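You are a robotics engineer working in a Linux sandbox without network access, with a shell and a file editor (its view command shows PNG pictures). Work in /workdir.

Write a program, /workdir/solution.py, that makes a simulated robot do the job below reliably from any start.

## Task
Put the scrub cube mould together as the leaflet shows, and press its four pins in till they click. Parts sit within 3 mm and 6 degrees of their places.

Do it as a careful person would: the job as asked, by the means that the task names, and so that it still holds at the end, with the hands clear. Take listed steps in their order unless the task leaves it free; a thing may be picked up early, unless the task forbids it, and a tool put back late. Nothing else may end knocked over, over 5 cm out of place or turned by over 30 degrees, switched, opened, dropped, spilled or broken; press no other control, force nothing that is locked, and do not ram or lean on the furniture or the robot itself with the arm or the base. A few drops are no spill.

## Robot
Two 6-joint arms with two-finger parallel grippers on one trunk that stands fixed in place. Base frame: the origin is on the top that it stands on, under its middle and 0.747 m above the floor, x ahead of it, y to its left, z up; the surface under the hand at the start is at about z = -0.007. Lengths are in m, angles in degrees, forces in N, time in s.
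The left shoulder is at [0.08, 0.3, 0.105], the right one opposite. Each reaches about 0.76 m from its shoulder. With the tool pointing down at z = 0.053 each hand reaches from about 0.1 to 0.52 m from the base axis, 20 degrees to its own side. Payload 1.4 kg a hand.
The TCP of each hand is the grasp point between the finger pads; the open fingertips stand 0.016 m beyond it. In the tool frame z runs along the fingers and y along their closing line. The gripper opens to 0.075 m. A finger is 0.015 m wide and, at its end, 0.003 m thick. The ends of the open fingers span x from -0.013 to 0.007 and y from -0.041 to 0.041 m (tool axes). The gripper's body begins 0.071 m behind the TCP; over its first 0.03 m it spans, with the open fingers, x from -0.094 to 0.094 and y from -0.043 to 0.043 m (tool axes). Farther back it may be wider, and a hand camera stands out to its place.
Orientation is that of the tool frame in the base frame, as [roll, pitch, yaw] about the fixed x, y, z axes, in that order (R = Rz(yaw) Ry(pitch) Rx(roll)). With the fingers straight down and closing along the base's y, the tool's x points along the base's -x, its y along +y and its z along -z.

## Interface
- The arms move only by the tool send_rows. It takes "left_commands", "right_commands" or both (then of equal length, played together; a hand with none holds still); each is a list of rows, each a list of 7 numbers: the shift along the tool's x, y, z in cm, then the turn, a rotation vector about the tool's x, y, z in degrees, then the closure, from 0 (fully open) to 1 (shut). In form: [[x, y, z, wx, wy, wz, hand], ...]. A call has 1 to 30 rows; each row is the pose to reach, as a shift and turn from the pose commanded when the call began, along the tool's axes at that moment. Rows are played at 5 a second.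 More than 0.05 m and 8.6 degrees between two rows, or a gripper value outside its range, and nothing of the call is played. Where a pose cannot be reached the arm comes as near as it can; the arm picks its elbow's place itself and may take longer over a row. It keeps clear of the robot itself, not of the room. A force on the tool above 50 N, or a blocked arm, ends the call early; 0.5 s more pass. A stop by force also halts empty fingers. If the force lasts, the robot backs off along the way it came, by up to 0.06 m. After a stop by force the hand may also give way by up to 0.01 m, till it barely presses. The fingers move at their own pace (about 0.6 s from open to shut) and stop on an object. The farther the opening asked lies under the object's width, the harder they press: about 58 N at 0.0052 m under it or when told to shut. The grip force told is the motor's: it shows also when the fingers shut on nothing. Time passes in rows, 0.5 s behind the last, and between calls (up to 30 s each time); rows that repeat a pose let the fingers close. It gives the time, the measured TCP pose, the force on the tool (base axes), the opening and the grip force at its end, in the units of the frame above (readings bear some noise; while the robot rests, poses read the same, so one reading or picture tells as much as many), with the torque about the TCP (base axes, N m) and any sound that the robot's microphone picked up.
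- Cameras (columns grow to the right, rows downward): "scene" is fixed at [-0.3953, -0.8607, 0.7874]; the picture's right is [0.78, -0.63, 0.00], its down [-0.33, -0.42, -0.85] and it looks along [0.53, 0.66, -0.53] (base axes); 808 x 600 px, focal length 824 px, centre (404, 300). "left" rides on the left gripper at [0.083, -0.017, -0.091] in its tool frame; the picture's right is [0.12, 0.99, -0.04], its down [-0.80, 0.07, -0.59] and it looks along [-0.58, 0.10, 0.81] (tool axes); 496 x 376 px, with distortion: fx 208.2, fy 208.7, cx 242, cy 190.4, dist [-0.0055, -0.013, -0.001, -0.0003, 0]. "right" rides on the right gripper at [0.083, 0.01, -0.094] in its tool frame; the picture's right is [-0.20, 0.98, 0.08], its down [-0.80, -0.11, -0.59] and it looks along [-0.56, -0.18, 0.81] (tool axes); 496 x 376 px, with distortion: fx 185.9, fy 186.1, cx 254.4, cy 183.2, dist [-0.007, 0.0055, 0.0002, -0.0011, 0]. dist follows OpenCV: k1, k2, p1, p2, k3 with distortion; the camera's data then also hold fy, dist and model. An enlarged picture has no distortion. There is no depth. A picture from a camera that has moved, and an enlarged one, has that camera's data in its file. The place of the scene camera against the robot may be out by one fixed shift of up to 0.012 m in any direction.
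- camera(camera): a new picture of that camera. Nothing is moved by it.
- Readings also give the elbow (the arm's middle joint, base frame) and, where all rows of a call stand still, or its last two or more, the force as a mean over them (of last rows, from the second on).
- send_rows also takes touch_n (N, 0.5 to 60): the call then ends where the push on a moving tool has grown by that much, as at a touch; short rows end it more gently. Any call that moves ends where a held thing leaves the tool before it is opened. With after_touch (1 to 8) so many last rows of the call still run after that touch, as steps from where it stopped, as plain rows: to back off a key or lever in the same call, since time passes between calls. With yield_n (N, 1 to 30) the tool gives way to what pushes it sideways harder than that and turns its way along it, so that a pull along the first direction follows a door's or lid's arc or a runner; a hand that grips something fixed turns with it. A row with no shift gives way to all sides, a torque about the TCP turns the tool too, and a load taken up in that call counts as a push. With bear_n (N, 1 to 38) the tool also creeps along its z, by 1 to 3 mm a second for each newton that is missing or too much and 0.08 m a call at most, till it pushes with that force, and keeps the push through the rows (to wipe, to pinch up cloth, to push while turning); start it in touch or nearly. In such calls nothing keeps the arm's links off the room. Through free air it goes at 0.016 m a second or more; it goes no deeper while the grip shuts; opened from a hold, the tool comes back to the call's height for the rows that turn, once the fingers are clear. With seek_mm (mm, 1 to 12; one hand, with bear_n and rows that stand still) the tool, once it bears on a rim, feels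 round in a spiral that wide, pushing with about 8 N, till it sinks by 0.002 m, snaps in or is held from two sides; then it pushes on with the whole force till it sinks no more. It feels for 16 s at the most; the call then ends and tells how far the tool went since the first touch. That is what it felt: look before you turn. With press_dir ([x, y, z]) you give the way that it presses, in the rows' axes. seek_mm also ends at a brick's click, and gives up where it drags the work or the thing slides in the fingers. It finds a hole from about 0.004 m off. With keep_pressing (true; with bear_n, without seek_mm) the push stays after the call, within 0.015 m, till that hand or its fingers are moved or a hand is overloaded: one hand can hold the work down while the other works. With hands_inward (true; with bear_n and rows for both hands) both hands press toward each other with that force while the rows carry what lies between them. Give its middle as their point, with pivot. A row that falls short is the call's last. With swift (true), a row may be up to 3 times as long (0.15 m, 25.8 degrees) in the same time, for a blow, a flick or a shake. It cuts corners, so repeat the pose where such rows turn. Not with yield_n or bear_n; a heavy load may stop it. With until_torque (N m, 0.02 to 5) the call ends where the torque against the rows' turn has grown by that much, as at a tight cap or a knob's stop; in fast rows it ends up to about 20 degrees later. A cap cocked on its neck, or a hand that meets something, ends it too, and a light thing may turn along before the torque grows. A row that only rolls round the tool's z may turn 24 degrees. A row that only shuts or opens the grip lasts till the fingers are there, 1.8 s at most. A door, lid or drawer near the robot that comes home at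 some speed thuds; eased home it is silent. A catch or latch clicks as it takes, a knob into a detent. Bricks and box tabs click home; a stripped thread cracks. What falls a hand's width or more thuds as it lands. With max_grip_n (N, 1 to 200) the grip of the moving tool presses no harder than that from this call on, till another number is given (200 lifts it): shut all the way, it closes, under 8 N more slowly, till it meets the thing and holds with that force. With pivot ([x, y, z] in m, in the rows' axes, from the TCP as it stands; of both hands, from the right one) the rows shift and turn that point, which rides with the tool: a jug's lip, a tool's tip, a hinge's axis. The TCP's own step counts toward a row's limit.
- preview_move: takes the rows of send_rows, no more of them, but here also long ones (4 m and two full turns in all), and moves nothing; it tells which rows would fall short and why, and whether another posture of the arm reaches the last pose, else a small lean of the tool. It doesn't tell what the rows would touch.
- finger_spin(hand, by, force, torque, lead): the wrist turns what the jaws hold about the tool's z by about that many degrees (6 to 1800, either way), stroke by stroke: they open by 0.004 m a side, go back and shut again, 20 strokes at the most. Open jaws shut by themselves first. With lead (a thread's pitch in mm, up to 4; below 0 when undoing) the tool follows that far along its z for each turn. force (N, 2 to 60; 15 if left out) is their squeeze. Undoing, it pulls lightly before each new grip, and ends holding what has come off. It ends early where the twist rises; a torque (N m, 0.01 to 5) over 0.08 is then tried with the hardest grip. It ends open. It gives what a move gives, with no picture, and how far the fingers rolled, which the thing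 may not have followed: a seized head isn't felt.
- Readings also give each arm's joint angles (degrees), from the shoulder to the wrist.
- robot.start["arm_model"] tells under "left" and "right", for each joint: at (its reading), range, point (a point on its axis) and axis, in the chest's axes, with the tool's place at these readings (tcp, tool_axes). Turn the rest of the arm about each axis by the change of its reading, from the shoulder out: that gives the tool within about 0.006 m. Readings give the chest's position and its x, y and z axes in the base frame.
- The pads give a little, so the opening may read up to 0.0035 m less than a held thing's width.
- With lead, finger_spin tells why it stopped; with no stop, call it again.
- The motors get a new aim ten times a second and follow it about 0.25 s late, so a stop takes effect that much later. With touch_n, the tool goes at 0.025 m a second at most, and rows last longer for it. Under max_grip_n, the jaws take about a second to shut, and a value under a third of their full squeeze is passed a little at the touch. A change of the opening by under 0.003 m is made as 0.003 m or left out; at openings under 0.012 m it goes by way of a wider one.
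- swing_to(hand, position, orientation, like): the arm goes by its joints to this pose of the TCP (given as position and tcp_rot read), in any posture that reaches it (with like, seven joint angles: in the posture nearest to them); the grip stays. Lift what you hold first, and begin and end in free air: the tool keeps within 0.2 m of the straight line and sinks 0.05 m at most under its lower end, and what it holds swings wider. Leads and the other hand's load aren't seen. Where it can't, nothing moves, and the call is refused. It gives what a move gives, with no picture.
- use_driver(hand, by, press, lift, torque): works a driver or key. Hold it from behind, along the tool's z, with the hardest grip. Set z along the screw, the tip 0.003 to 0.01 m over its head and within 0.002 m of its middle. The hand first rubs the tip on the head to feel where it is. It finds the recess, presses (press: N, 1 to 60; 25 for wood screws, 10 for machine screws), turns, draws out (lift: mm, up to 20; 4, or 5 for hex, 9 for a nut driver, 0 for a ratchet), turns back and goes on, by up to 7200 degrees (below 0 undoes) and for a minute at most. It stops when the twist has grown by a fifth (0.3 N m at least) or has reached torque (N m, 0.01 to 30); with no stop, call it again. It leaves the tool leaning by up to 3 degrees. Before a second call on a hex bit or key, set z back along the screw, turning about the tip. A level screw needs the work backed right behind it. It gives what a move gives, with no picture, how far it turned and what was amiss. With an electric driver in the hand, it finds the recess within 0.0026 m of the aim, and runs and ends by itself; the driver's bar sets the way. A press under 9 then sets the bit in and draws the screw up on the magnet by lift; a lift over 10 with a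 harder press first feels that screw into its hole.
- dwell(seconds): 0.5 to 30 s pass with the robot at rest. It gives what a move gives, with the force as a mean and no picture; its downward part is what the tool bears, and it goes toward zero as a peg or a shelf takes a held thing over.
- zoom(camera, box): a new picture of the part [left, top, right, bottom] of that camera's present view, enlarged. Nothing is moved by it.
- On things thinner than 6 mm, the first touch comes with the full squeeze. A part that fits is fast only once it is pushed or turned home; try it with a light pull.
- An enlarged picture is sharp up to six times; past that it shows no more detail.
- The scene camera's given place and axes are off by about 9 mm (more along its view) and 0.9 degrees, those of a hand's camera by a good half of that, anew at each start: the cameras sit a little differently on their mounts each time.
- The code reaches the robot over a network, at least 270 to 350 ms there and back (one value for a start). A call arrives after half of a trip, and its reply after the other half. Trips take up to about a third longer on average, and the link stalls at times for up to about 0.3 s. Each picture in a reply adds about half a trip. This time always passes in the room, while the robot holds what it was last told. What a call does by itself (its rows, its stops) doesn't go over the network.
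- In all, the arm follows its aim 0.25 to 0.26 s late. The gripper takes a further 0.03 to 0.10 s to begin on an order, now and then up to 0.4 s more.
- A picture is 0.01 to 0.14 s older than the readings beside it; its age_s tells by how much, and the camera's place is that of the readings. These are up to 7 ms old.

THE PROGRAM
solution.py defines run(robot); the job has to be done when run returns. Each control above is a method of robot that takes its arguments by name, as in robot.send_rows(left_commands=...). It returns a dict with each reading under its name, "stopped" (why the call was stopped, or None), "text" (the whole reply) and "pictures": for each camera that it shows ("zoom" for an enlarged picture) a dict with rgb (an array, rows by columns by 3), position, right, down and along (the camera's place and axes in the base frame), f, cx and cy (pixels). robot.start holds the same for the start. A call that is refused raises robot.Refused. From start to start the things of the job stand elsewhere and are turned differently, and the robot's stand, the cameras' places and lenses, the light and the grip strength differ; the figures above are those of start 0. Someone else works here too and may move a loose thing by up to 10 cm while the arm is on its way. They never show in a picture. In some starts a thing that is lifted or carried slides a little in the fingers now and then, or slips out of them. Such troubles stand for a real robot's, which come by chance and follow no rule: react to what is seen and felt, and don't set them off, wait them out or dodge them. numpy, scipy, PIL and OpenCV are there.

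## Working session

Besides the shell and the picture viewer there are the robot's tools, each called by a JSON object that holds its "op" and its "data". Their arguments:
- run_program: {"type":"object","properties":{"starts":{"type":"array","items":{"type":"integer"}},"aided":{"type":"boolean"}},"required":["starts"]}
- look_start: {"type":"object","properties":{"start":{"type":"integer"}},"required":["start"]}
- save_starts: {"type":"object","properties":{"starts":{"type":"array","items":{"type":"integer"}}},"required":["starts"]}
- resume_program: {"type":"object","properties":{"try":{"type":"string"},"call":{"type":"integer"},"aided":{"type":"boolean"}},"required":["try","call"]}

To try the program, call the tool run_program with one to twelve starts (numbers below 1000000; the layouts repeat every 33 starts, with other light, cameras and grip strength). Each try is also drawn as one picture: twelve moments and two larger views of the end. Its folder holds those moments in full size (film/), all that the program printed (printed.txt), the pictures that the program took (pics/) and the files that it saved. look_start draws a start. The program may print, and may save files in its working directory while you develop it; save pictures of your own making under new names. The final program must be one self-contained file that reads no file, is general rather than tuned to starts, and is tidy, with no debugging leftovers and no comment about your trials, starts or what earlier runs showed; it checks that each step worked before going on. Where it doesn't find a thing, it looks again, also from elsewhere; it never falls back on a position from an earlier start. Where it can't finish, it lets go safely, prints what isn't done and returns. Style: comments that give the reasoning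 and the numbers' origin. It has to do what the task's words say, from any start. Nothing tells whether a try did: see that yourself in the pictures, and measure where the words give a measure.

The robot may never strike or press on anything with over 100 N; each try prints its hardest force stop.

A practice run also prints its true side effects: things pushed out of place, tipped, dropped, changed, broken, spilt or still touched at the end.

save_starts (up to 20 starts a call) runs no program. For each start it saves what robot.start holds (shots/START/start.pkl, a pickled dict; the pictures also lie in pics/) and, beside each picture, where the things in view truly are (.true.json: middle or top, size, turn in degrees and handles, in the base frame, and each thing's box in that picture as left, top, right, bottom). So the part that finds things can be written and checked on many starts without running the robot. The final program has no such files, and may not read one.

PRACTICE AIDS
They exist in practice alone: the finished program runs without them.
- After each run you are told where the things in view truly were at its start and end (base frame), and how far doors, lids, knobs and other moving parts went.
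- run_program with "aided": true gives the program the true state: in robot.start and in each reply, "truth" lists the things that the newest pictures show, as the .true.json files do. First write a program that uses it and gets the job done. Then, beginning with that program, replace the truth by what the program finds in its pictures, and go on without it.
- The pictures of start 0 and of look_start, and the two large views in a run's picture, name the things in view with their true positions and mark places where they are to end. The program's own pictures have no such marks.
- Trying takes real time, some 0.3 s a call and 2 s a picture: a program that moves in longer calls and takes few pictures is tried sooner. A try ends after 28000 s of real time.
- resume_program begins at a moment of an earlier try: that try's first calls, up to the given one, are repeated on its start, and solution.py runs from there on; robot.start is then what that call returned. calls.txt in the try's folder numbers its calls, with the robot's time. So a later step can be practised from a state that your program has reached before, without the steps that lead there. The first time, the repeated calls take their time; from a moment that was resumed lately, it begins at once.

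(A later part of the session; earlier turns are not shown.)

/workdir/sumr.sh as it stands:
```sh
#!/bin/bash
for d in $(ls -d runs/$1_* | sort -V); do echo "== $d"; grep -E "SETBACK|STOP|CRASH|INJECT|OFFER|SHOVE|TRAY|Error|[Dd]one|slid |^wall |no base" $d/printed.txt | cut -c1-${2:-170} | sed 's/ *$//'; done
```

{"op": "run_program", "data": {"starts": [11,15,16,21], "aided": true}}

```text
start 11: the program ran to its end; ended at 937 s after 332 calls; force stops 0; side effects: mould side1 is still touched; picture: runs/025_start11/film.png
truly, at the start (base frame, m): side wall middle [0.389, 0.324, 0.019], turned -95.0 degrees; side wall middle [0.432, 0.321, 0.019], turned 85.0 degrees; long divider middle [0.304, 0.332, 0.019], turned -95.0 degrees; long divider middle [0.347, 0.328, 0.019], turned -95.0 degrees; end wall middle [0.336, -0.188, 0.014], turned 80.0 degrees; end wall middle [0.384, -0.197, 0.014], turned 80.0 degrees; cross divider middle [0.208, -0.166, 0.014], turned 80.0 degrees; cross divider middle [0.267, -0.176, 0.014], turned 86.0 degrees; cross divider middle [0.293, -0.181, 0.014], turned 80.0 degrees; locking pin middle [0.235, 0.429, 0.011], turned -89.0 degrees; locking pin middle [0.258, 0.361, 0.026], turned 87.0 degrees; locking pin middle [0.254, 0.311, 0.026], turned -97.0 degrees; locking pin middle [0.25, 0.261, 0.026], turned -95.0 degrees; mould side tray middle [0.344, 0.328, 0.006], turned -95.0 degrees; ribbon reel middle [0.545, -0.351, 0.006], turned -123.0 degrees; mould end tray middle [0.297, -0.182, 0.001], turned -100.0 degrees
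truly, at the end (base frame, m): side wall middle [0.179, -0.056, 0.009], turned 122.0 degrees; side wall middle [0.124, -0.505, 0.164], turned -77.0 degrees; long divider middle [0.305, 0.345, 0.019], turned -95.0 degrees; long divider middle [0.347, 0.328, 0.019], turned -95.0 degrees; end wall middle [0.356, -0.245, 0.014], turned 95.0 degrees; end wall middle [0.404, -0.24, 0.014], turned 95.0 degrees; cross divider middle [0.227, -0.256, 0.014], turned 95.0 degrees; cross divider middle [0.286, -0.251, 0.014], turned 101.0 degrees; cross divider middle [0.312, -0.249, 0.014], turned 95.0 degrees; locking pin middle [0.244, 0.427, 0.009], turned -8.0 degrees; locking pin middle [0.258, 0.361, 0.026], turned 87.0 degrees; locking pin middle [0.254, 0.311, 0.026], turned -97.0 degrees; locking pin middle [0.25, 0.261, 0.026], turned -95.0 degrees; mould side tray middle [0.344, 0.328, 0.006], turned -95.0 degrees; mould end tray middle [0.317, -0.249, 0.001], turned -85.0 degrees

start 15: the program ran to its end; ended at 2245 s after 755 calls; force stops 0; side effects: none; picture: runs/025_start15/film.png
truly, at the start (base frame, m): side wall middle [0.367, 0.298, 0.019], turned -96.0 degrees; side wall middle [0.411, 0.294, 0.019], turned 84.0 degrees; long divider middle [0.281, 0.307, 0.019], turned -96.0 degrees; long divider middle [0.324, 0.303, 0.019], turned -96.0 degrees; end wall middle [0.32, -0.241, 0.014], turned 83.0 degrees; end wall middle [0.368, -0.247, 0.014], turned 83.0 degrees; cross divider middle [0.19, -0.224, 0.014], turned 69.0 degrees; cross divider middle [0.233, -0.23, 0.014], turned 83.0 degrees; cross divider middle [0.276, -0.235, 0.014], turned 83.0 degrees; locking pin middle [0.235, 0.338, 0.026], turned 75.0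 degrees; locking pin middle [0.185, 0.305, 0.0], turned 171.0 degrees; locking pin middle [0.225, 0.237, 0.026], turned -96.0 degrees; mould side tray middle [0.321, 0.303, 0.006], turned -96.0 degrees; mould end tray middle [0.28, -0.236, 0.001], turned -97.0 degrees; card pack middle [0.604, -0.28, 0.007], turned -103.0 degrees; ribbon reel middle [0.591, -0.403, 0.005], turned -143.0 degrees
truly, at the end (base frame, m): side wall middle [0.219, 0.057, 0.022], turned 84.0 degrees; side wall middle [0.346, 0.044, 0.022], turned -96.0 degrees; long divider middle [0.303, 0.048, 0.022], turned -96.0 degrees; long divider middle [0.262, 0.053, 0.022], turned 84.0 degrees; end wall middle [0.338, -0.241, 0.01], turned 83.0 degrees; end wall middle [0.292, 0.134, 0.027], turned -6.0 degrees; cross divider middle [0.187, -0.221, 0.014], turned 69.0 degrees; cross divider middle [0.23, -0.227, 0.014], turned 83.0 degrees; cross divider middle [0.273, -0.232, 0.014], turned 83.0 degrees; locking pin middle [0.187, 0.4, 0.0], turned 165.0 degrees; locking pin middle [0.235, 0.338, 0.026], turned 75.0 degrees; locking pin middle [0.185, 0.305, 0.0], turned 171.0 degrees; locking pin middle [0.225, 0.237, 0.026], turned -96.0 degrees; mould side tray middle [0.321, 0.303, 0.006], turned -96.0 degrees; mould end tray middle [0.277, -0.233, 0.001], turned -97.0 degrees

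start 16: the program ran to its end; ended at 1793 s after 675 calls; force stops 0; side effects: none; picture: runs/025_start16/film.png
truly, at the start (base frame, m): side wall middle [0.35, 0.304, 0.023], turned -95.0 degrees; side wall middle [0.39, 0.3, 0.023], turned 85.0 degrees; long divider middle [0.27, 0.311, 0.023], turned -95.0 degrees; long divider middle [0.31, 0.307, 0.023], turned -95.0 degrees; end wall middle [0.291, -0.249, 0.018], turned 93.0 degrees; end wall middle [0.336, -0.246, 0.018], turned 93.0 degrees; cross divider middle [0.169, -0.255, 0.018], turned 93.0 degrees; cross divider middle [0.194, -0.245, 0.018], turned 89.0 degrees; cross divider middle [0.249, -0.251, 0.018], turned 93.0 degrees; locking pin middle [0.231, 0.385, 0.029], turned 172.0 degrees; locking pin middle [0.227, 0.339, 0.029], turned -9.0 degrees; locking pin middle [0.25, 0.301, 0.01], turned 67.0 degrees; locking pin middle [0.218, 0.245, 0.029], turned -95.0 degrees; mould side tray middle [0.307, 0.308, 0.01], turned -95.0 degrees; ribbon reel middle [0.522, -0.385, 0.01], turned -124.0 degrees; mould end tray middle [0.253, -0.251, 0.006], turned -87.0 degrees
truly, at the end (base frame, m): side wall middle [0.331, 0.05, 0.026], turned -95.0 degrees; side wall middle [0.213, 0.061, 0.026], turned -95.0 degrees; long divider middle [0.29, 0.053, 0.026], turned 85.0 degrees; long divider middle [0.253, 0.057, 0.026], turned 85.0 degrees; end wall middle [0.265, -0.023, 0.031], turned -5.0 degrees; end wall middle [0.278, 0.133, 0.031], turned -5.0 degrees; cross divider middle [0.268, 0.018, 0.031], turned 175.0 degrees; cross divider middle [0.276, 0.093, 0.031], turned 175.0 degrees; cross divider middle [0.272, 0.055, 0.031], turned -5.0 degrees; locking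 pin middle [0.231, 0.385, 0.029], turned 172.0 degrees; locking pin middle [0.226, 0.339, 0.029], turned -9.0 degrees; locking pin middle [0.247, 0.302, 0.01], turned 164.0 degrees; locking pin middle [0.218, 0.245, 0.029], turned -95.0 degrees; mould side tray middle [0.306, 0.308, 0.01], turned -95.0 degrees; mould end tray middle [0.252, -0.251, 0.006], turned -87.0 degrees

start 21: the program ran to its end; ended at 923 s after 369 calls; force stops 0; side effects: none; picture: runs/025_start21/film.png
truly, at the start (base frame, m): side wall middle [0.333, 0.222, 0.018], turned -90.0 degrees; side wall middle [0.375, 0.221, 0.018], turned 90.0 degrees; long divider middle [0.25, 0.222, 0.018], turned -90.0 degrees; long divider middle [0.292, 0.222, 0.018], turned -90.0 degrees; end wall middle [0.346, -0.298, 0.013], turned 90.0 degrees; end wall middle [0.393, -0.298, 0.013], turned 90.0 degrees; cross divider middle [0.22, -0.299, 0.013], turned 90.0 degrees; cross divider middle [0.262, -0.299, 0.013], turned 90.0 degrees; cross divider middle [0.303, -0.298, 0.013], turned 90.0 degrees; locking pin middle [0.223, 0.36, -0.001], turned -172.0 degrees; locking pin middle [0.204, 0.247, 0.024], turned -90.0 degrees; locking pin middle [0.145, 0.247, -0.001], turned -125.0 degrees; locking pin middle [0.203, 0.15, 0.024], turned -90.0 degrees; mould end tray middle [0.307, -0.298, 0.0], turned -90.0 degrees; mould side tray middle [0.289, 0.222, 0.005], turned -90.0 degrees; mailer bundle middle [0.607, 0.383, 0.074], turned -93.0 degrees
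truly, at the end (base frame, m): side wall middle [0.336, -0.033, 0.021], turned 90.0 degrees; side wall middle [0.214, -0.033, 0.021], turned 90.0 degrees; long divider middle [0.295, -0.033, 0.021], turned -90.0 degrees; long divider middle [0.256, -0.033, 0.021], turned -90.0 degrees; end wall middle [0.276, 0.048, 0.026], turned 0.0 degrees; end wall middle [0.275, -0.114, 0.026], turned 0.0 degrees; cross divider middle [0.221, -0.298, 0.013], turned 89.0 degrees; cross divider middle [0.263, -0.298, 0.013], turned 89.0 degrees; cross divider middle [0.304, -0.299, 0.013], turned 89.0 degrees; locking pin middle [0.223, 0.36, -0.001], turned -172.0 degrees; locking pin middle [0.204, 0.247, 0.024], turned -90.0 degrees; locking pin middle [0.145, 0.247, -0.001], turned -125.0 degrees; locking pin middle [0.203, 0.15, 0.024], turned -90.0 degrees; mould end tray middle [0.308, -0.3, 0.0], turned -91.0 degrees; mould side tray middle [0.289, 0.222, 0.005], turned -90.0 degrees
```

```bash
cd /workdir; ./sumr.sh 025 120
```

```text
== runs/025_start11
[58] INJECTED DROP side wall 15 20
[60] SETBACK the side wall has slipped out of the fingers
[116] SHOVE side wall left -57.0 [343.05 227.58   9.69] [223.52 238.12   9.69] [ 0.25  0.43 -0.87]
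[159] SHOVE side wall left -56.1 [239.16 235.1    9.99] [209.27 237.65   9.99] [ 0.  0. -1.]
[214] OFFER [200.39   4.96 113.44] 151 [ 37.1   -5.55 128.53  41.49  26.09  18.68]
[219] SETBACK no arm can take the side wall from where it is
[234] OFFER [200.22 -98.41 107.32] 135 [ 49.67  19.69 100.65  49.7   26.15  11.02]
[255] SETBACK the mould isn't where it was
[271] SETBACK the mould isn't where it was
[287] SETBACK the mould isn't where it was
[298] slid [ 0.67  0.08  1.78  0.05 -8.8   0.41] 0.79
[298] SETBACK the side wall can't be put down as it is held
[306] SETBACK the side wall can't be put down as it is held
[314] SETBACK the side wall can't be put down as it is held
[322] SETBACK the side wall can't be put down as it is held
[330] SETBACK the side wall can't be put down as it is held
Not done, as the side wall can't be put down as it is held. Not in place: 1 x side wall, 2 x long divider, 2 x end wall,
wall 1664 cpu 244 calls 333
== runs/025_start15
[109] INJECTED DROP long divider 11 20
[111] SETBACK the long divider has slipped out of the fingers
[238] STOP stopped in row 7 (right hand): the held thing left the tool; the commanded pose is now the measured one ["rig
[238] SETBACK the right arm was stopped: stopped in row 7 (right hand): the held thing left the tool; the commanded pose
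[297] SETBACK the fingers have met something beside the end wall
[352] SETBACK the fingers have met something beside the end wall
[406] SETBACK the fingers have met something beside the end wall
[464] SETBACK the fingers have met something beside the end wall
[522] SETBACK the fingers have met something beside the end wall
[583] SETBACK the fingers have met something beside the end wall
[642] SETBACK the fingers have met something beside the end wall
[698] SETBACK the fingers have met something beside the end wall
[754] SETBACK the fingers have met something beside the end wall
Not done, as the fingers have met something beside the end wall. Not in place: 1 x end wall, 3 x cross divider, 4 x pin.
wall 3197 cpu 702 calls 756
== runs/025_start16
[134] INJECTED DROP long divider 5 14
[136] SETBACK the long divider has slipped out of the fingers
[172] OFFER [ 201.93 -149.1   107.53] -180 [ 75.32   1.16 132.91 -17.51  75.9  -96.28]
[261] SETBACK the long divider isn't to be seen in its place
[426] INJECTED DROP cross divider 11 20
[428] SETBACK the cross divider has slipped out of the fingers
[468] SETBACK the fingers haven't closed on the cross divider as they should
[553] SETBACK the cross divider isn't where it was
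[575] SETBACK the cross divider isn't where it was
[597] SETBACK the cross divider isn't where it was
[642] OFFER [200.77  49.83 111.61] 180 [  62.33  -20.73  151.95  -13.25   64.32 -102.57]
Done
wall 2753 cpu 398 calls 676
== runs/025_start21
[113] slid [ 0.78 -0.32 -0.36  0.11  2.44 -0.3 ] 0.90
[115] slid [ 0.78 -0.32 -0.17  0.15  2.55 -0.29] 0.89
[173] INJECTED DROP long divider 6 16
[175] SETBACK the long divider has slipped out of the fingers
[199] slid [-0.72 -0.21 -1.74  0.   -5.46 -0.26] 0.86
[209] slid [ 0.06 -0.27 -0.57  0.17 -0.35 -0.26] 0.72
[267] INJECTED DROP end wall 7 20
[269] SETBACK the end wall has slipped out of the fingers
[311] OFFER [249.65 100.68 108.17] -165 [43.12 31.33 88.68 39.87 26.   30.03]
[315] SETBACK the end wall can't be made out
[330] OFFER [252.86  46.07 107.2 ] -165 [37.01 27.93 93.09 52.24 24.68 15.31]
Done
wall 1543 cpu 183 calls 370
```

```bash
cd /workdir && wc -l src/*.py && cat src/j_job.py
```

```text
    92 src/a_kin.py
   183 src/b_shapes.py
   224 src/c_vision.py
   237 src/d_arm.py
   121 src/e_room.py
   247 src/f_find.py
   288 src/g_bench.py
   115 src/h_plan.py
   318 src/i_hands.py
   324 src/j_job.py
    47 src/z_log.py
  2196 total


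# ---------------------------------------------------------------- the job

PATIENCE = 30  # steps spent on one part; one that fails counts for three


class Job(Hands):
    def seats(self, name):
        """Where the leaflet has the parts of this kind, in the base's frame."""
        if name == "pin":
            return shift(*(grid((-1, 1), (-1, 1)).T * HOLE * self.unit).T, (EAR[2] + HEAD_HALF + PIN_PROUD) * self.unit)
        if PLATES[name][4]:
            return [shift(0, y * self.unit, -GROOVE_DEPTH * self.unit) for y, width in GROOVES if 0 < width - PLATES[name][2] < 2]
        return [shift(x=x * self.unit) @ turn(Z, 90 * DEG) for x, width in UP_NOTCHES if 0 < width - PLATES[name][2] < 2]

    def open_seats(self, name):
        taken = [part.pose for part in self.built if part.shape.name == name]
        return [seat for seat in self.seats(name) if all(norm(seat[:2, 3] - pose[:2, 3]) > 0.01 for pose in taken)]

    def moves(self, parts, goals, grips):
        """For each goal that can be served, the best way to bring one of the parts there with one of these grips."""
        shape, best = parts[0].shape, {}
        for arm in (arm for arm in self.arms if arm.held is None):
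            picks = [easiest(arm, shape, [part.pose], grips.poses @ grips.offset, grips.opening,
                             self.boxes(arm, part) + hulls_of(self.other_hand(arm)[:1])) for part in parts]
            takes, starts = (np.array(values) for values in zip(*picks))
            takes += grips.merits
            usable = np.flatnonzero(takes.max(0) > -np.inf)
            for i, goal in enumerate(goals if len(usable) else ()):
                boxes = self.boxes(arm, parts[0] if len(parts) == 1 else None)
                puts, ends = easiest(arm, shape, [goal], grips.poses[usable], grips.width + GAPE, boxes)
                merits = takes[:, usable] + puts
                p, k = np.unravel_index(merits.argmax(), merits.shape)
                if merits.max() > (best[i].merit if i in best else -np.inf):
                    spin = inv(parts[p].pose) @ starts[p, usable[k]]
                    best[i] = Move(merits.max(), arm, parts[p], spin @ grips.poses[usable[k]], grips, ends[k] @ inv(spin))
        return best

    def lies(self, seats, without=None):
        """For each heading, a free place for a pin to lie on or beside the tray, and the merit of setting it in from there."""
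        shape, boxes = self.shapes["pin"], self.boxes(self.arms[0], without)
        x, y, yaw = grid((-178, -81, 0, 81), (-18, 24, 67), np.arange(0, 360, 15) * DEG)
        on_tray = np.abs(x) < TRAY[0]
        lies = (self.tray[0].pose @ shift(x * self.unit, y * self.unit, (TRAY[2] * on_tray + HEAD_RADIUS) * self.unit) @ turn(Z, yaw)
                @ turn(Y, 90 * DEG) @ shift(z=-(PIN_TIP + HEAD_HALF) / 2 * self.unit))
        grips, merits = setting_grips(shape), np.full(len(lies), float(LAST_RESORT))
        for arm in self.arms:
            puts = grips.merits + easiest(arm, shape, seats, grips.poses, grips.opening, boxes)[0]
            slanting = np.isfinite(puts) & (grips.poses[:, Z, Z] > -0.72)
            tools = lies[:, None, None] @ turn(Z, np.array([[0], [math.pi]])) @ grips.poses[slanting]
            merits = np.maximum(merits, (ease(arm, tools, grips.opening, boxes) + puts[slanting]).max((1, 2), initial=-np.inf))
        axes = apply(lies, np.outer(np.linspace(PIN_TIP, HEAD_HALF, 6), (0, 0, self.unit)))
        for pose, low, high in boxes:
            if apply(pose, high)[Z] > self.table + 0.008:
                local = apply(inv(pose), axes)
                merits[norm(local - np.clip(local, low, high)).min(1) < 0.012] = -np.inf
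        best = merits.reshape(-1, 24).argmax(0) * 24 + np.arange(24)
        return lies[best], merits[best]

    def edge_moves(self, part, seats):
        """Yield the best ways for one arm to take a plate by its edges, so that the other can set it in."""
        shape = part.shape
        grips, setting = edge_grips(shape), setting_grips(shape)
        for arm, other in itertools.permutations(self.arms):
            takes, starts = easiest(arm, shape, [part.pose], grips.poses, grips.opening, self.boxes(arm, part))
            puts = [setting.merits + easiest(other, shape, [seat], setting.poses, setting.opening, self.boxes(other, part))[0] for seat in seats]
            for take, start, grip in zip(takes + grips.merits, starts, grips.poses):
                merits = np.where(take > -np.inf and clear_of(other, shape, grip).any(0), puts, -np.inf).max(1)
                if merits.max() > -np.inf:
                    yield Move(take + merits.max(), arm, part, inv(part.pose) @ start @ grip, grips, seats[merits.argmax()])

    def shoves(self, part):
        """Yield the ways to push a fallen part along itself with the shut fingertips, to where it is easier to grip."""
        shape, pin = part.shape, part.shape.name == "pin"
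        ends = apply(part.pose, np.outer((PIN_TIP, HEAD_HALF), (0, 0, self.unit)) if pin else feet(shape) + (0, 0, shape.height / 2))
        heading, lean, roll = grid(range(0, 360, 15), range(-60, 61, 15), (-15, 0, 15)) * DEG

        def freedom(pose):
            return max(max(easiest(arm, shape, [pose], grips.poses, grips.opening, self.boxes(arm, part))[0] + grips.merits)
                       for arm in self.arms for grips in (carrying_grips(shape)[:3] if pin else [edge_grips(shape)]))

        before = freedom(part.pose)
        for (tail, nose), swerve, distance in itertools.product((ends, ends[::-1]), (0, -10, 10), (30, 60, 90, 120)):
            way = apply(turn(Z, swerve * DEG), unit((nose - tail) * (1, 1, 0)))
            steps = frame(origin=np.outer(np.arange(0, distance + 1, 5) * MM, way))
            # What is lower than a sixth of the part's thickness, it rides over. The table ends 0.31 m from the tray's middle.
            rooms = room_round(apply(steps, [nose]), shape.thickness / 3, self.boxes(self.arms[0], part))
            inward = min(norm(apply(steps[-1], nose) - pose[:3, 3]) for pose in (self.tray[0].pose, self.base)) < 0.25
            if rooms.min() < min(rooms[0], 0) - MM or pin and not inward or (self.tray[0].pose[:3, 3] - self.tray_home) @ way > 0.02:
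                continue
            goal = steps[-1] @ part.pose
            after, start = freedom(goal), np.maximum(tail - 0.014 * way, (-1, -1, part.pose[Z, 3] if pin else -1))
            tools = shift(*start) @ pointing_down(heading, lean, roll) @ shift(z=-FINGERTIP)
            for arm in self.arms if after > before + 10 else ():
                merits = ease(arm, steps[::3, None] @ tools, 0, self.boxes(arm, part)).min(0) - np.abs(lean) / (20 * DEG)
                merit = LAST_RESORT + merits.max() + after - distance / 30 - abs(swerve) / 5
                if merit > -np.inf:
                    yield Move(merit, arm, part, inv(part.pose) @ tools[merits.argmax()], None, goal)

    def best_move(self, parts):
        """How best to pick up one of these like parts, to set it in or, failing that, to grip it anew; None if it can't be."""
        shape = parts[0].shape
        seats = self.base @ np.array(self.open_seats(shape.name))
        moves = list(self.moves(parts, seats, setting_grips(shape)).values())
        if good := [move for move in moves if move.merit > LAST_RESORT]:
            # The seat that is hardest to serve gets the first choice of the parts.
            return min(good, key=lambda move: move.merit)
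        for part in parts:
            if shape.name == "pin":
                lies, merits = self.lies(seats, part)
                moves += [move._replace(merit=move.merit + merits[i]) for grips in carrying_grips(shape)
                          for i, move in self.moves([part], lies, grips).items()]
            elif not self.handing:
                moves += self.edge_moves(part, seats)
        return max(moves, key=lambda move: move.merit, default=None)

    def take_one(self, *choices):
        """Pick up a part, from the first of these lists that has one that can be taken well; if none can, free one."""
        moves = []
        for parts in filter(None, choices):
            if all(move.merit <= LAST_RESORT for move in moves) and (move := self.best_move(parts)):
                moves.append(move)
        if all(move.merit <= LAST_RESORT for move in moves) and not self.handing and not self.unchecked:
            moves += [move for part in choices[-1] if part.pose[Z, Z] < UPRIGHT_COSINE for move in self.shoves(part)]
        if not moves:
            raise Setback(f"no arm can take the {choices[-1][0].shape.name} from where it is")
        move = max(moves, key=lambda move: move.merit)
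        (self.pick if move.kind else self.shove)(move)

    def fetch(self, name):
        if name not in self.known or not self.loose_parts(name):
            self.take_stock(name)
        parts = self.loose_parts(name)
        if not parts:
            raise Setback(f"no {name} is to be seen")
        for part, seat in itertools.product(parts, self.open_seats(name)):
            # A pin that stands in its hole only has to be pressed; it may sit so tight that it would lift the mould.
            if name == "pin" and part.pose[Z, Z] > 0.9 and norm(gap(part.pose, self.base @ seat)[:3]) < 0.02:
                self.forget(part)
                self.built.append(Part(part.shape, seat))
                self.unchecked = True
                return
        # What has fallen is in the way of the rest.
        self.take_one([part for part in parts if self.on_base(part) or name in PLATES and not self.stands(part)], parts)

    def stands(self, plate):
        return plate.pose[Z, Z] > UPRIGHT_COSINE and plate.pose[Z, 3] < self.table + 0.01

    def offer(self, giver):
        """The posture in which this arm best holds its plate upright in the air, for the other to take; or None."""
        shape, taker, grips = giver.held, self.other(giver), setting_grips(giver.held)
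        seats = self.base @ np.array(self.open_seats(shape.name))
        puts = grips.merits + easiest(taker, shape, seats, grips.poses, grips.opening, self.boxes(taker))[0]
        puts = np.where(clear_of(taker, shape, inv(giver.hold)), puts, -np.inf)
        leans = grips.poses[:, X, Z]
        chosen = np.isfinite(puts) & (puts >= np.where(leans[:, None] == leans, puts[:, None], -np.inf).max(-1))  # the best of each lean
        x, y, z, yaw, tilt = grid(np.arange(0.2, 0.41, 0.05), np.arange(-0.2, 0.21, 0.05), (0.1, 0.12), range(0, 360, 15), (-25, 0, 25))
        plates = shift(x, y, self.table + z) @ turn(Z, yaw * DEG) @ turn(X, tilt * DEG)
        tools = plates @ inv(giver.hold)
        postures = giver.joints_for(tools)
        good = np.flatnonzero(np.minimum(giver.slack(postures), giver.slack(giver.joints_for(raised(tools, LIFT)))) > 4 * SLACK)
        good = good[clearance(giver, postures[good], FULL_OPENING, self.boxes(giver, high=True), load_of(giver)) > 0.01]
        takes = ease(taker, plates[good, None] @ (likenesses(shape)[:, None] @ grips.poses)[chosen], grips.opening, self.boxes(taker))
        # The more good grips the other arm has to choose from, the better.
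        merits = np.log(np.exp(takes + puts[chosen]).sum(1) + 1e-99) - shunned(giver, tools[good])
        return postures[good[merits.argmax()]] if np.isfinite(takes).any() else None

    def hand_over(self, giver):
        """Pass a plate that is held by its edges to the other hand, which takes it by its faces."""
        shape, taker, posture = giver.held, self.other(giver), self.offer(giver)
        if posture is None:
            giver.failures.append(self.move.part.pose @ self.move.grip)
            self.put_back(giver)
            return
        giver.failures.append(giver.pose_at(posture))
        self.travel(giver, posture, high=True)
        check_grip(giver)
        self.handing = True
        dbg("OFFER", (giver.pose @ giver.hold)[:3, 3] / MM, round(yaw_of(giver.pose @ giver.hold) / DEG), giver.joints / DEG)
        self.take_one([self.examine_plate(taker, shape, giver.pose @ giver.hold @ inv(centred(shape).pose))])

    def deliver(self, arm):
        """Set the held part into the mould; one that can't be, as it is held, is put down for a better grip."""
        pin = arm.held.name == "pin"
        self.glance_at_held(arm)
        seats = self.base @ np.array(self.open_seats(arm.held.name))
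        merit, goal = self.easiest_goal(arm, seats, -4 * (norm(seats[:, :3, 3] - self.move.goal[:3, 3]) > 0.015))
        dbg("DELIVER", "%.1f" % merit)
        if merit > (1 if pin else 1.5) * LAST_RESORT:
            self.place(arm, inv(self.base) @ goal)
        elif pin:
            self.lay_down(arm, *self.lies(seats))
        else:
            self.put_back(arm)

    def bring_home(self, part):
        """See to it that the part set in last is all the way down."""
        pin = part.shape.name == "pin"
        if pin and not self.clicked():
            # Push fits take up to 32 N, and a quarter of the commanded force is lost to the joints' friction.
            self.press(apply(part.pose, (0, 0, HEAD_HALF * self.unit)), 44)
        seen, clicked = self.inspect(part), pin and self.clicked()
        if seen is None and not clicked:
            self.built, self.unchecked = self.built[:-1], False
            raise Setback(f"the {part.shape.name} isn't to be seen in its place")
        if pin:
            if seen is not None and seen[Z, 3] + PIN_PROUD * self.unit > (4 if clicked else 1.5) * MM:
                self.forget_clicks()
                raise Setback("the pin hasn't gone home")
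            part.pose[Z, 3] -= PIN_PROUD * self.unit
        elif apply(seen, feet(part.shape))[:, Z].max() > 3 * MM:
            # The plates fit loosely, so one that stands proud rests on something: it has to come out again.
            proud = Part(part.shape, self.base @ self.built.pop().pose @ seen)
            self.loose.append(proud)
            try:
                self.take_one([proud])
            finally:
                self.forget(proud)
                self.unchecked = all(arm.held is None for arm in self.arms)
                self.built += [part] * self.unchecked
        self.unchecked = False

    def take_stock(self, name):
        """Look for the missing parts of this kind and of the kind that shares its tray."""
        if name == "pin":
            self.survey_pins(len(self.open_seats(name)))
            self.known.add(name)
            return
        kinds = [kind for kind in PLATES if PLATES[kind][4] == PLATES[name][4]]
        self.survey({kind: len(self.open_seats(kind)) for kind in kinds})
        self.place_tray()
        if not self.tray:
            raise Setback("not all of the long plates are to be seen")
        for part in self.loose_parts(name):
            # One picture may show a fallen plate as a standing one, so where a grip has failed, two are taken.
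            if any(same_place(part.pose, tool) for arm in self.arms for tool in arm.failures):
                self.forget(part)
                with contextlib.suppress(Setback):
                    part = self.examine_plate(self.arm_for(part.pose[:3, 3]), part.shape, part.pose @ inv(centred(part.shape).pose))
                self.loose.append(part)
        for kind in kinds:
            self.survey_fallen(kind, len(self.open_seats(kind)))
        self.known.update(kinds)

    def recover(self):
        """After a setback: raise the hands, see what they hold, and trust no place before it has been seen again."""
        self.known = set()
        reply, stopped = self.arms[0].robot.dwell(seconds=0.5), any(arm.command is None for arm in self.arms)
        for arm in self.arms:
            arm.read(reply)
            if stopped:
                arm.anchor()
            arm.set_opening(arm.opening)
            with contextlib.suppress(Setback):
                check_grip(arm)
            if arm.pose[Z, 3] < self.table + TALLEST + FINGERTIP:
                self.withdraw(arm, arm.pose)
        self.part_hands()
        if self.built:
            self.find_mould()

    def next_step(self):
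        """What the leaflet has next, as a function and its arguments; None when the mould is finished."""
        if not self.built:
            return (self.set_up,)
        if self.unchecked:
            return self.bring_home, self.built[-1]
        for arm in self.arms:
            if arm.held is not None:
                by_edges = arm.held.name in PLATES and abs(arm.hold[Y, Z]) > 0.7
                return self.hand_over if by_edges else self.deliver, arm
        return next(((self.fetch, name) for name in [*PLATES, "pin"] if self.open_seats(name)), None)

    def work(self):
        """Take step after step, and give up after too many without a further part going home."""
        patience, setback = PATIENCE, None
        while patience > 0:
            try:
                if setback:
                    self.recover()
                save_state(self)
                step, home = self.next_step(), len(self.built) - self.unchecked
                if step is None:
                    return
                step[0](*step[1:])
                patience, setback = patience - 1, None
                if len(self.built) - self.unchecked > home:
                    patience = PATIENCE
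                    for arm in self.arms:
                        arm.failures.clear()
            except (Setback, self.arms[0].robot.Refused) as error:
                dbg("SETBACK", error)
                patience, setback = patience - 3, error
        raise Setback(setback or "the part is handled again and again to no end")

    def leave(self):
        """Put what is still held back where such a part has been, and take the hands away."""
        with contextlib.suppress(Setback):
            self.part_hands()
        for arm in self.arms:
            if arm.held is not None:
                try:
                    self.put_back(arm)
                except Setback as setback:
                    print("The part in hand couldn't be put back:", setback)
        for arm in self.arms:
            with contextlib.suppress(Setback):
                self.park(arm)

    def missing(self):
        home = [part.shape.name for part in self.built[:len(self.built) - self.unchecked]]
        counts = {name: len(self.seats(name)) - home.count(name) for name in [*PLATES, "pin"]}
        return ", ".join(f"{count} x {name}" for name, count in counts.items() if count)


def run(robot):
    job = Job(robot)
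    try:
        job.work()
        print("Done: the mould is together and its four pins are home.")
    except (Setback, robot.Refused) as setback:
        print(f"Not done, as {setback}. Not in place: {job.missing()}.")
    job.leave()
```

```bash
cd /workdir && cat src/i_hands.py
```

```text
# ---------------------------------------------------------------- handling

HOVER = 0.004  # the gap at which a hand or its load is steered over the place where it is to go down
# Where a part is tried in turn when it doesn't go in: mm along the pads, mm across them, degrees of yaw. The camera
# tells least of a pin's tip along the pads, and of a plate's far end, which the fingers hide.
PIN_TRIES = [(0, 0, 0), (0, 0, 0), (2.5, 0, 0), (-2.5, 0, 0), (5, 0, 0), (-5, 0, 0)]
PLATE_TRIES = [(0, 0, 0), (0, 0, 0), (0, 0, 0.4), (0, 0, -0.4), (0, 0.8, 0), (0, -0.8, 0), (1.2, 0, 0), (-1.2, 0, 0)]
UPRIGHT_COSINE = math.cos(8 * DEG)
IN_PADS = (1, 0, 1, 0, 1, 0)  # the shifts and the turn that a part is free to make between the pads


def steer(arm, measure, tolerance, points=(TIPS,), rounds=5):
    """Bring the tool to the goal that measure gives each time anew, till these points of it are near enough."""
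    for _ in range(rounds):
        goal = measure()
        misses = apply(arm.pose, points) - apply(goal, points)
        dbg("   steer", misses.ravel() / MM)
        if norm(misses[:, :2]).max() < tolerance and np.abs(misses[:, Z]).max() < tolerance + 1.5 * MM:
            break
        (arm.slide if norm(misses).max() > 0.007 else arm.nudge)(goal)
        tolerance *= 1.15
    return goal


def check_grip(arm):
    # The thinnest part is 4 mm thick, and the pads give by about one.
    if arm.held is not None and arm.width < 1.5 * MM:
        name, arm.held = arm.held.name, None
        raise Setback(f"the {name} has slipped out of the fingers")


def feet(shape):
    """A pin's tip, or the two ends of a plate's lower edge."""
    if shape.name == "pin":
        return np.array([(0, 0, PIN_TIP * shape.unit)])
    return np.array([(-shape.half_length, 0, 0), (shape.half_length, 0, 0)])


class Hands(Bench):
    def __init__(self, robot):
        super().__init__(robot)
        self.move = None  # the last one begun
        self.known = set()  # the kinds of parts that have been looked for since anything may have moved them
        self.taken = []  # the parts as they were when they were picked off the table

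    def refit(self, arm, part, reach):
        """Note and give the pose of a loose part as the hand's camera now sees it."""
        pin, others = part.shape.name == "pin", self.others(part) + self.other_hand(arm)[:1]
        picture = arm.look(apply(part.pose, 1.3 * part.shape.points) if pin else None)
        if pin or part.pose[Z, Z] < UPRIGHT_COSINE:
            attitude = frame(part.pose[:3, :3])
            place, share = fit_near([picture], [Part(part.shape, attitude)], frame(origin=part.pose[:3, 3]),
                                    (4, 4, 1.5, 0.7, 0.7, 6), reach, others)
            pose = place @ attitude
        else:
            # What one arm has seen may be as much as 8 mm elsewhere for the other.
            guesses = part.pose @ shift(y=np.array([0, -reach, reach]) * MM)
            pose, _ = best_fit([picture], part.shape, guesses, STANDING_DOUBTS, 6, others)
            pose, share = fit_standing(picture, part.shape, pose, others)
        dbg("refit", gap(part.pose, pose) / np.repeat([MM, DEG], 3), "%.2f" % share)
        if share < (0.4 if pin else 0.5):
            raise Setback(f"the {part.shape.name} isn't where it was")
        part.pose[:] = pose
        return pose

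    def straddle(self, arm, part, grip):
        """Bring the open fingers down round a loose part, from high above it. Gives the pose meant for the tool."""
        tool = self.refit(arm, part, 7) @ grip
        heights = np.arange(0, LIFT, MM)
        over = heights[room_for_hand(arm, raised(tool, heights), 0, hulls_of([part])) < HOVER + 2 * MM].max(initial=0.012)
        # Beside a wall, the hand comes down well away from it, so as not to land on its top, and then goes up to it.
        sides = raised(tool, over) @ shift(y=np.array([-HOVER, HOVER]))
        away = np.diff(np.minimum(room_for_hand(arm, sides, arm.opening, self.boxes(arm, part)), HOVER))[0] / 2
        for aside in (0, 0, 1.5 * MM, -1.5 * MM):
            arm.slide(raised(tool, over) @ shift(y=away))
            tool = self.refit(arm, part, 2) @ grip
            aim = tool @ shift(y=aside - away / 4)
            steer(arm, lambda: raised(aim, over), (0.9 if part.shape.name == "pin" else 1.2) * MM)
            arm.sink(aim, 2.5 * MM, way_up(aim))
            miss = apply(arm.pose, TIPS) - apply(aim, TIPS)
            dbg("straddle", "over %.0f away %.1f" % (over / MM, away / MM), miss / MM, arm.force)
            if miss @ way_up(aim) < 5.5 * MM and norm(miss) < 9 * MM:
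                steer(arm, lambda: aim, (1.2 if part.shape.name == "pin" else 2.5) * MM, rounds=2)
                return tool
        raise Setback(f"the fingers have met something beside the {part.shape.name}")

    def pick(self, move):
        arm, part, shape, grip = move.arm, move.part, move.part.shape, move.grip @ move.kind.offset
        dbg("MOVE", shape.name, move.arm.hand, "%.1f" % move.merit, move.part.pose[:3, 3] / MM, "lean", round(math.acos(min(1, -move.grip[Z, Z])) / DEG), "w", round(move.kind.width / MM), twist(move.kind.offset)[[1, 5]] / (MM, DEG), (inv(self.base) @ move.goal)[:3, 3] / MM, (part.pose @ grip)[Z, :3])
        self.move = move
        arm.failures.append(part.pose @ grip)
        self.travel(arm, arm.joints_for(raised(part.pose @ grip, LIFT)), opening=move.kind.opening)
        tool = self.straddle(arm, part, grip)
        arm.set_opening(0.0)
        dbg("gripped", arm.width / MM, gap(tool, arm.pose) / np.repeat([MM, DEG], 3))
        if abs(arm.width + MM - move.kind.width) > 1.5 * MM + 0.05 * move.kind.width:
            arm.set_opening(move.kind.opening)
            raise Setback(f"the fingers haven't closed on the {shape.name} as they should")
        self.forget(part)
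        arm.held, arm.hold = shape, motion(twist(inv(arm.pose) @ tool) * IN_PADS) @ inv(move.grip)
        if self.handing:
            self.other(arm).held = None
            self.other(arm).set_opening(FULL_OPENING)
            self.part_hands()
        else:
            self.taken.append(part)
            self.withdraw(arm, tool)
        check_grip(arm)
        arm.failures.pop()

    def shove(self, move):
        arm, part = move.arm, move.part
        dbg("SHOVE", part.shape.name, arm.hand, "%.1f" % move.merit, part.pose[:3, 3] / MM, move.goal[:3, 3] / MM, (part.pose @ move.grip)[:3, Z])
        arm.failures.append(part.pose @ move.grip)
        self.travel(arm, arm.joints_for(raised(part.pose @ move.grip, LIFT)), opening=0.0)
        tool = self.straddle(arm, part, move.grip)
        way, spot = unit(gap(part.pose, move.goal)[:3]), apply(inv(self.see_tray(arm.look())[0]), part.pose[:3, 3])
        # Sinking fingertips would jam the part against the tray, which is light and mustn't be dragged along.
        for goal in straight(tool, shift(z=3 * MM) @ move.goal @ move.grip, 0.02, 5 * DEG):
            arm.slide(goal, 0.005)
            dragged = (apply(self.see_tray(arm.look())[0], spot) - part.pose[:3, 3]) @ way
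            dbg("shoved", gap(goal, arm.pose)[:3] / MM, arm.force, "%.1f" % (dragged / MM))
            if dragged > 0.01:
                break
        arm.relax()
        self.withdraw(arm, arm.pose)
        self.known = set()

    def part_hands(self):
        """End a handover: the empty hand draws back and goes out of the way."""
        for arm in self.arms:
            if self.handing and arm.held is None:
                self.withdraw(arm, arm.pose)
                self.park(arm)
        self.handing = False

    def let_go(self, arm):
        arm.slide(arm.pose)
        arm.held = None
        arm.set_opening(min(arm.width + GAPE, FULL_OPENING))
        self.withdraw(arm, arm.pose)

    def withdraw(self, arm, start):
        """Raise the hand over this pose as far as it reaches, by LIFT at most."""
        poses = raised(start, np.linspace(0, LIFT, 11))
        arm.slide(poses[max(0, np.cumprod(arm.slack(arm.joints_for(poses)) > 0).sum() - 1)], 0.008)

    def see_held(self, arm, picture, reach):
        """The pose in the tool of the held part, which may have slid and turned in the plane of the pads."""
        shape = arm.held
        check_grip(arm)
        if shape.name == "pin":
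            picture, reach = arm.look(apply(arm.pose @ arm.hold, 1.3 * shape.points)), 2
        elif picture is None:
            picture = arm.look()
        members = [Part(shape, arm.hold)]
        # The camera looks along the pads, so the grip tells the part's tilt better than a picture, unless it has slid.
        pose, share = fit([picture], members, arm.pose, (2, 0.3, 2, 0.2, 3 if shape.name == "pin" else 1, 0.3), reach, self.mould())
        slid = None, 0
        for x, z, angle in sorted(grid((0, -4, 4, -8, 8), (0, -4, 4, 8, 12), (0, -8, 8, -16, 16)).T, key=norm):
            guess = arm.pose @ shift(x * MM, 0, z * MM) @ turn(Y, angle * DEG)
            slid = best_of([slid, fit([picture], members, guess, (3, 0.3, 3, 0.2, 4, 0.3), reach, self.mould())])
            if max(share, slid[1]) > 0.68:
                break
        dbg("held", twist(inv(arm.pose) @ pose) / np.repeat([MM, DEG], 3), "%.2f" % share)
        if slid[1] < max(share + 0.04, 0.6 if shape.name == "pin" else 0.45):
            if share < 0.45:
                raise Setback(f"the {shape.name} can't be made out between the fingers")
            return inv(arm.pose) @ pose @ arm.hold
        slip = twist(inv(arm.pose) @ slid[0])
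        dbg("slid", slip / np.repeat([MM, DEG], 3), "%.2f" % slid[1])
        seen, arm.hold = motion(slip) @ arm.hold, motion(slip * IN_PADS) @ arm.hold
        return seen

    def glance_at_held(self, arm):
        """The same, where it will do to go by the grip if the fingers hide the part."""
        check_grip(arm)
        with contextlib.suppress(Setback):
            return self.see_held(arm, None, 6)
        return arm.hold

    def see_mould(self, picture, reach, load=()):
        base, share = fit_near([picture], self.built, self.base, (4, 4, 3, 0.5, 0.5, 1.5), reach, load)
        dbg("mould", twist(inv(self.base) @ base) / np.repeat([MM, DEG], 3), "%.2f" % share)
        if share < 0.55:
            raise Setback("the mould isn't where it was")
        self.base = base

    def place(self, arm, seat):
        """Set the held part into this seat of the mould."""
        shape, ends = arm.held, feet(arm.held)
        if shape.name == "pin":
            depth, tries, play = (-HEAD_HALF - PIN_TIP - PIN_PROUD) * self.unit, PIN_TRIES, 2.5 * MM
        else:
            depth, tries, play = GROOVE_DEPTH * self.unit if PLATES[shape.name][4] else shape.height, PLATE_TRIES, 1 * MM

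        def seated(reach=2):
            """The tool's pose with the part in its seat. Both are seen from one place, so the camera's errors drop out."""
            picture = arm.look()
            hold = self.see_held(arm, picture, reach)
            self.see_mould(picture, reach, [Part(shape, arm.pose @ hold)])
            return self.base @ seat @ inv(hold)

        arm.failures.append(self.base @ seat @ inv(arm.hold))
        self.travel(arm, arm.joints_for(shift(z=LIFT) @ self.base @ seat @ inv(arm.hold)))
        self.forget_clicks()
        drift = 0
        for forth, aside, yaw in np.array(tries) * (MM, MM, DEG):
            goal = seated(6)
            across = unit(goal[:3, Y] * (1, 1, 0))
            along = np.cross(across, (0, 0, 1))
            over = np.r_[(forth - drift) * along + aside * across + (0, 0, depth + HOVER), 0, 0, yaw]
            arm.slide(shift(z=2 * MM) @ nudged(goal, over))
            goal = steer(arm, lambda: nudged(seated(), over), 0.75 * MM, apply(arm.hold, ends))
            # 7 mm too far makes the soft arm push with about 3 N.
            arm.sink(goal, depth + HOVER + 0.007)
            # Little is seen of a part that is in, so the hold measured before is the truer one.
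            hold, goal = arm.hold, seated(3)
            misses = apply(arm.pose @ arm.hold, ends) - apply(goal @ arm.hold, ends)
            dbg("   at", (misses @ np.c_[along, across, (0, 0, 1)]).ravel() / MM, arm.force)
            if self.clicked() or misses[:, Z].max() < min(0.6 * depth, 0.012) and norm(misses[:, :2].mean(0)) < 4.5 * MM:
                if shape.name == "pin" and misses[0, Z] > 1.5 * MM:
                    # A pin that has only caught in the mouth of its hole would lean over when it is let go.
                    arm.push(arm.command, (2, 4, 6, 8, 8), apply(arm.hold, ends[0]))
                    dbg("   deeper", (apply(arm.pose @ arm.hold, ends) - apply(goal @ arm.hold, ends)).ravel() / MM, arm.force)
                    arm.relax()
                self.built.append(Part(shape, seat))
                self.unchecked = True
                self.let_go(arm)
                return
            # The arm doesn't go quite straight down, and will stray in the same way the next time.
            drift += np.clip((misses.mean(0) @ along - forth) / 2, -play, play)
            arm.hold = hold
            arm.slide(shift(z=depth + 2 * HOVER - misses[:, Z].min()) @ arm.pose)
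        raise Setback(f"the {shape.name} doesn't go in")

    def clicked(self):
        return any(arm.heard_click for arm in self.arms)

    def forget_clicks(self):
        for arm in self.arms:
            arm.heard_click = False

    def easiest_goal(self, arm, goals, merits):
        """Of these places for the held part, each with a merit of its own: the best, as (merit, pose)."""
        choices = [easiest(arm, arm.held, [goal], inv(arm.hold)[None], arm.width + GAPE, self.boxes(arm)) for goal in goals]
        return max(((ease[0] + merit, pose[0]) for (ease, pose), merit in zip(choices, merits)), key=lambda choice: choice[0])

    def put_back(self, arm):
        """Put the held part down where such a part has been taken from."""
        places = [part.pose for part in self.taken[::-1] if part.shape is arm.held]
        self.lay_down(arm, places, np.zeros(len(places)))
        self.known = set()

    def lay_down(self, arm, places, merits):
        """Put the held part down at the best of these places."""
        merit, pose = self.easiest_goal(arm, places, merits)
        if merit == -np.inf:
            raise Setback(f"the {arm.held.name} can't be put down as it is held")
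        dbg("LAY", "%.1f" % merit, pose[:3, 3] / MM, pose[:3, Z])
        goal = pose @ inv(arm.hold)
        arm.failures.append(goal)
        self.travel(arm, arm.joints_for(raised(goal, LIFT)))
        goal = pose @ inv(self.glance_at_held(arm))
        arm.slide(raised(goal, 2 * HOVER))
        arm.sink(goal, 0.005, way_up(goal))
        dbg("laid", gap(goal, arm.pose)[:3] / MM, arm.force)
        self.loose.append(Part(arm.held, unspun(pose) if arm.held.name == "pin" else pose))
        self.let_go(arm)
        arm.failures.pop()

    def press(self, point, most):
        """Push down on this point of the mould with the shut fingertips, with this force at most, till after a click."""
        hover = 9 * MM  # a pin may stand some millimetres higher than it should
        tools = shift(*point) @ pointing_down(np.arange(0, 360, 15) * DEG) @ shift(PINCH[X, 3], 0, -FINGERTIP - hover)
        merits = np.array([ease(arm, self.base @ tools, 0, self.boxes(arm), 0.012) - norm(apply(self.base, point) - arm.shoulder[:3, 3])
                           for arm in self.arms])
        if merits.max() == -np.inf:
            raise Setback("no hand reaches the place to press")
        arm, tool = self.arms[merits.max(1).argmax()], tools[merits.max(0).argmax()]
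        arm.failures.append(self.base @ tool)
        self.travel(arm, arm.joints_for(shift(z=0.012) @ self.base @ tool), opening=0.0)

        def measure(reach=2):
            self.see_mould(arm.look(), reach)
            return self.base @ tool

        arm.slide(shift(z=2 * MM) @ measure(6))
        arm.sink(steer(arm, measure, 1.0 * MM), hover)
        rest, since_click = arm.command.copy(), 0
        for force in range(4, most + 1, 4):
            arm.push(rest, (force - 2, force))
            off = arm.tips_under(0.8 * force) - apply(self.base @ tool, TIPS)
            dbg("push", force, off / MM, arm.force, arm.reply.get("heard"))
            # The click comes up to 2 mm before the end. Over 8 mm off, the fingertips are about to slide from the pin.
            since_click += self.clicked()
            if since_click > 2 or norm(off[:2]) > 0.008 or off[Z] < -hover - 0.016:
                break
            # The load bends the arm aside, and the fingertips would tip the pin over with them.
            rest[:3, 3] = *(rest[:2, 3] - np.clip(1.5 * off[:2], -4 * MM, 4 * MM)), arm.reading[Z, 3]
        arm.relax()
        self.withdraw(arm, arm.pose)

    def inspect(self, part):
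        """The pose of a part of the mould in the frame of its seat, seen from a slant; None if it isn't there."""
        shape, middle = part.shape, apply(self.base @ part.pose, part.shape.points.mean(0))
        arm = self.arm_for(middle)
        slant = (lambda sights: sights[:, Z]) if shape.name == "pin" else lambda sights: np.abs(sights @ (self.base @ part.pose)[:3, Y])
        self.view(arm, middle, (0.24, 0.28), lambda postures, sights: slant(sights))
        picture = arm.look(apply(self.base, self.built[0].shape.points))
        self.see_mould(picture, 6)
        rest = [Part(other.shape, self.base @ other.pose) for other in self.built if other is not part]
        guesses = self.base @ part.pose @ shift(z=np.array([0, 5, 10, -5, -10]) * MM)
        pose, share = best_fit([picture], shape, guesses, (0.5, 0.3, 5, 0.3, 2, 0.2), 3, rest)
        dbg("rises", shape.name, (apply(inv(self.base @ part.pose) @ pose, feet(shape)) - feet(shape))[:, Z] / MM, "%.2f" % share)
        return inv(self.base @ part.pose) @ pose if share > 0.55 else None
```

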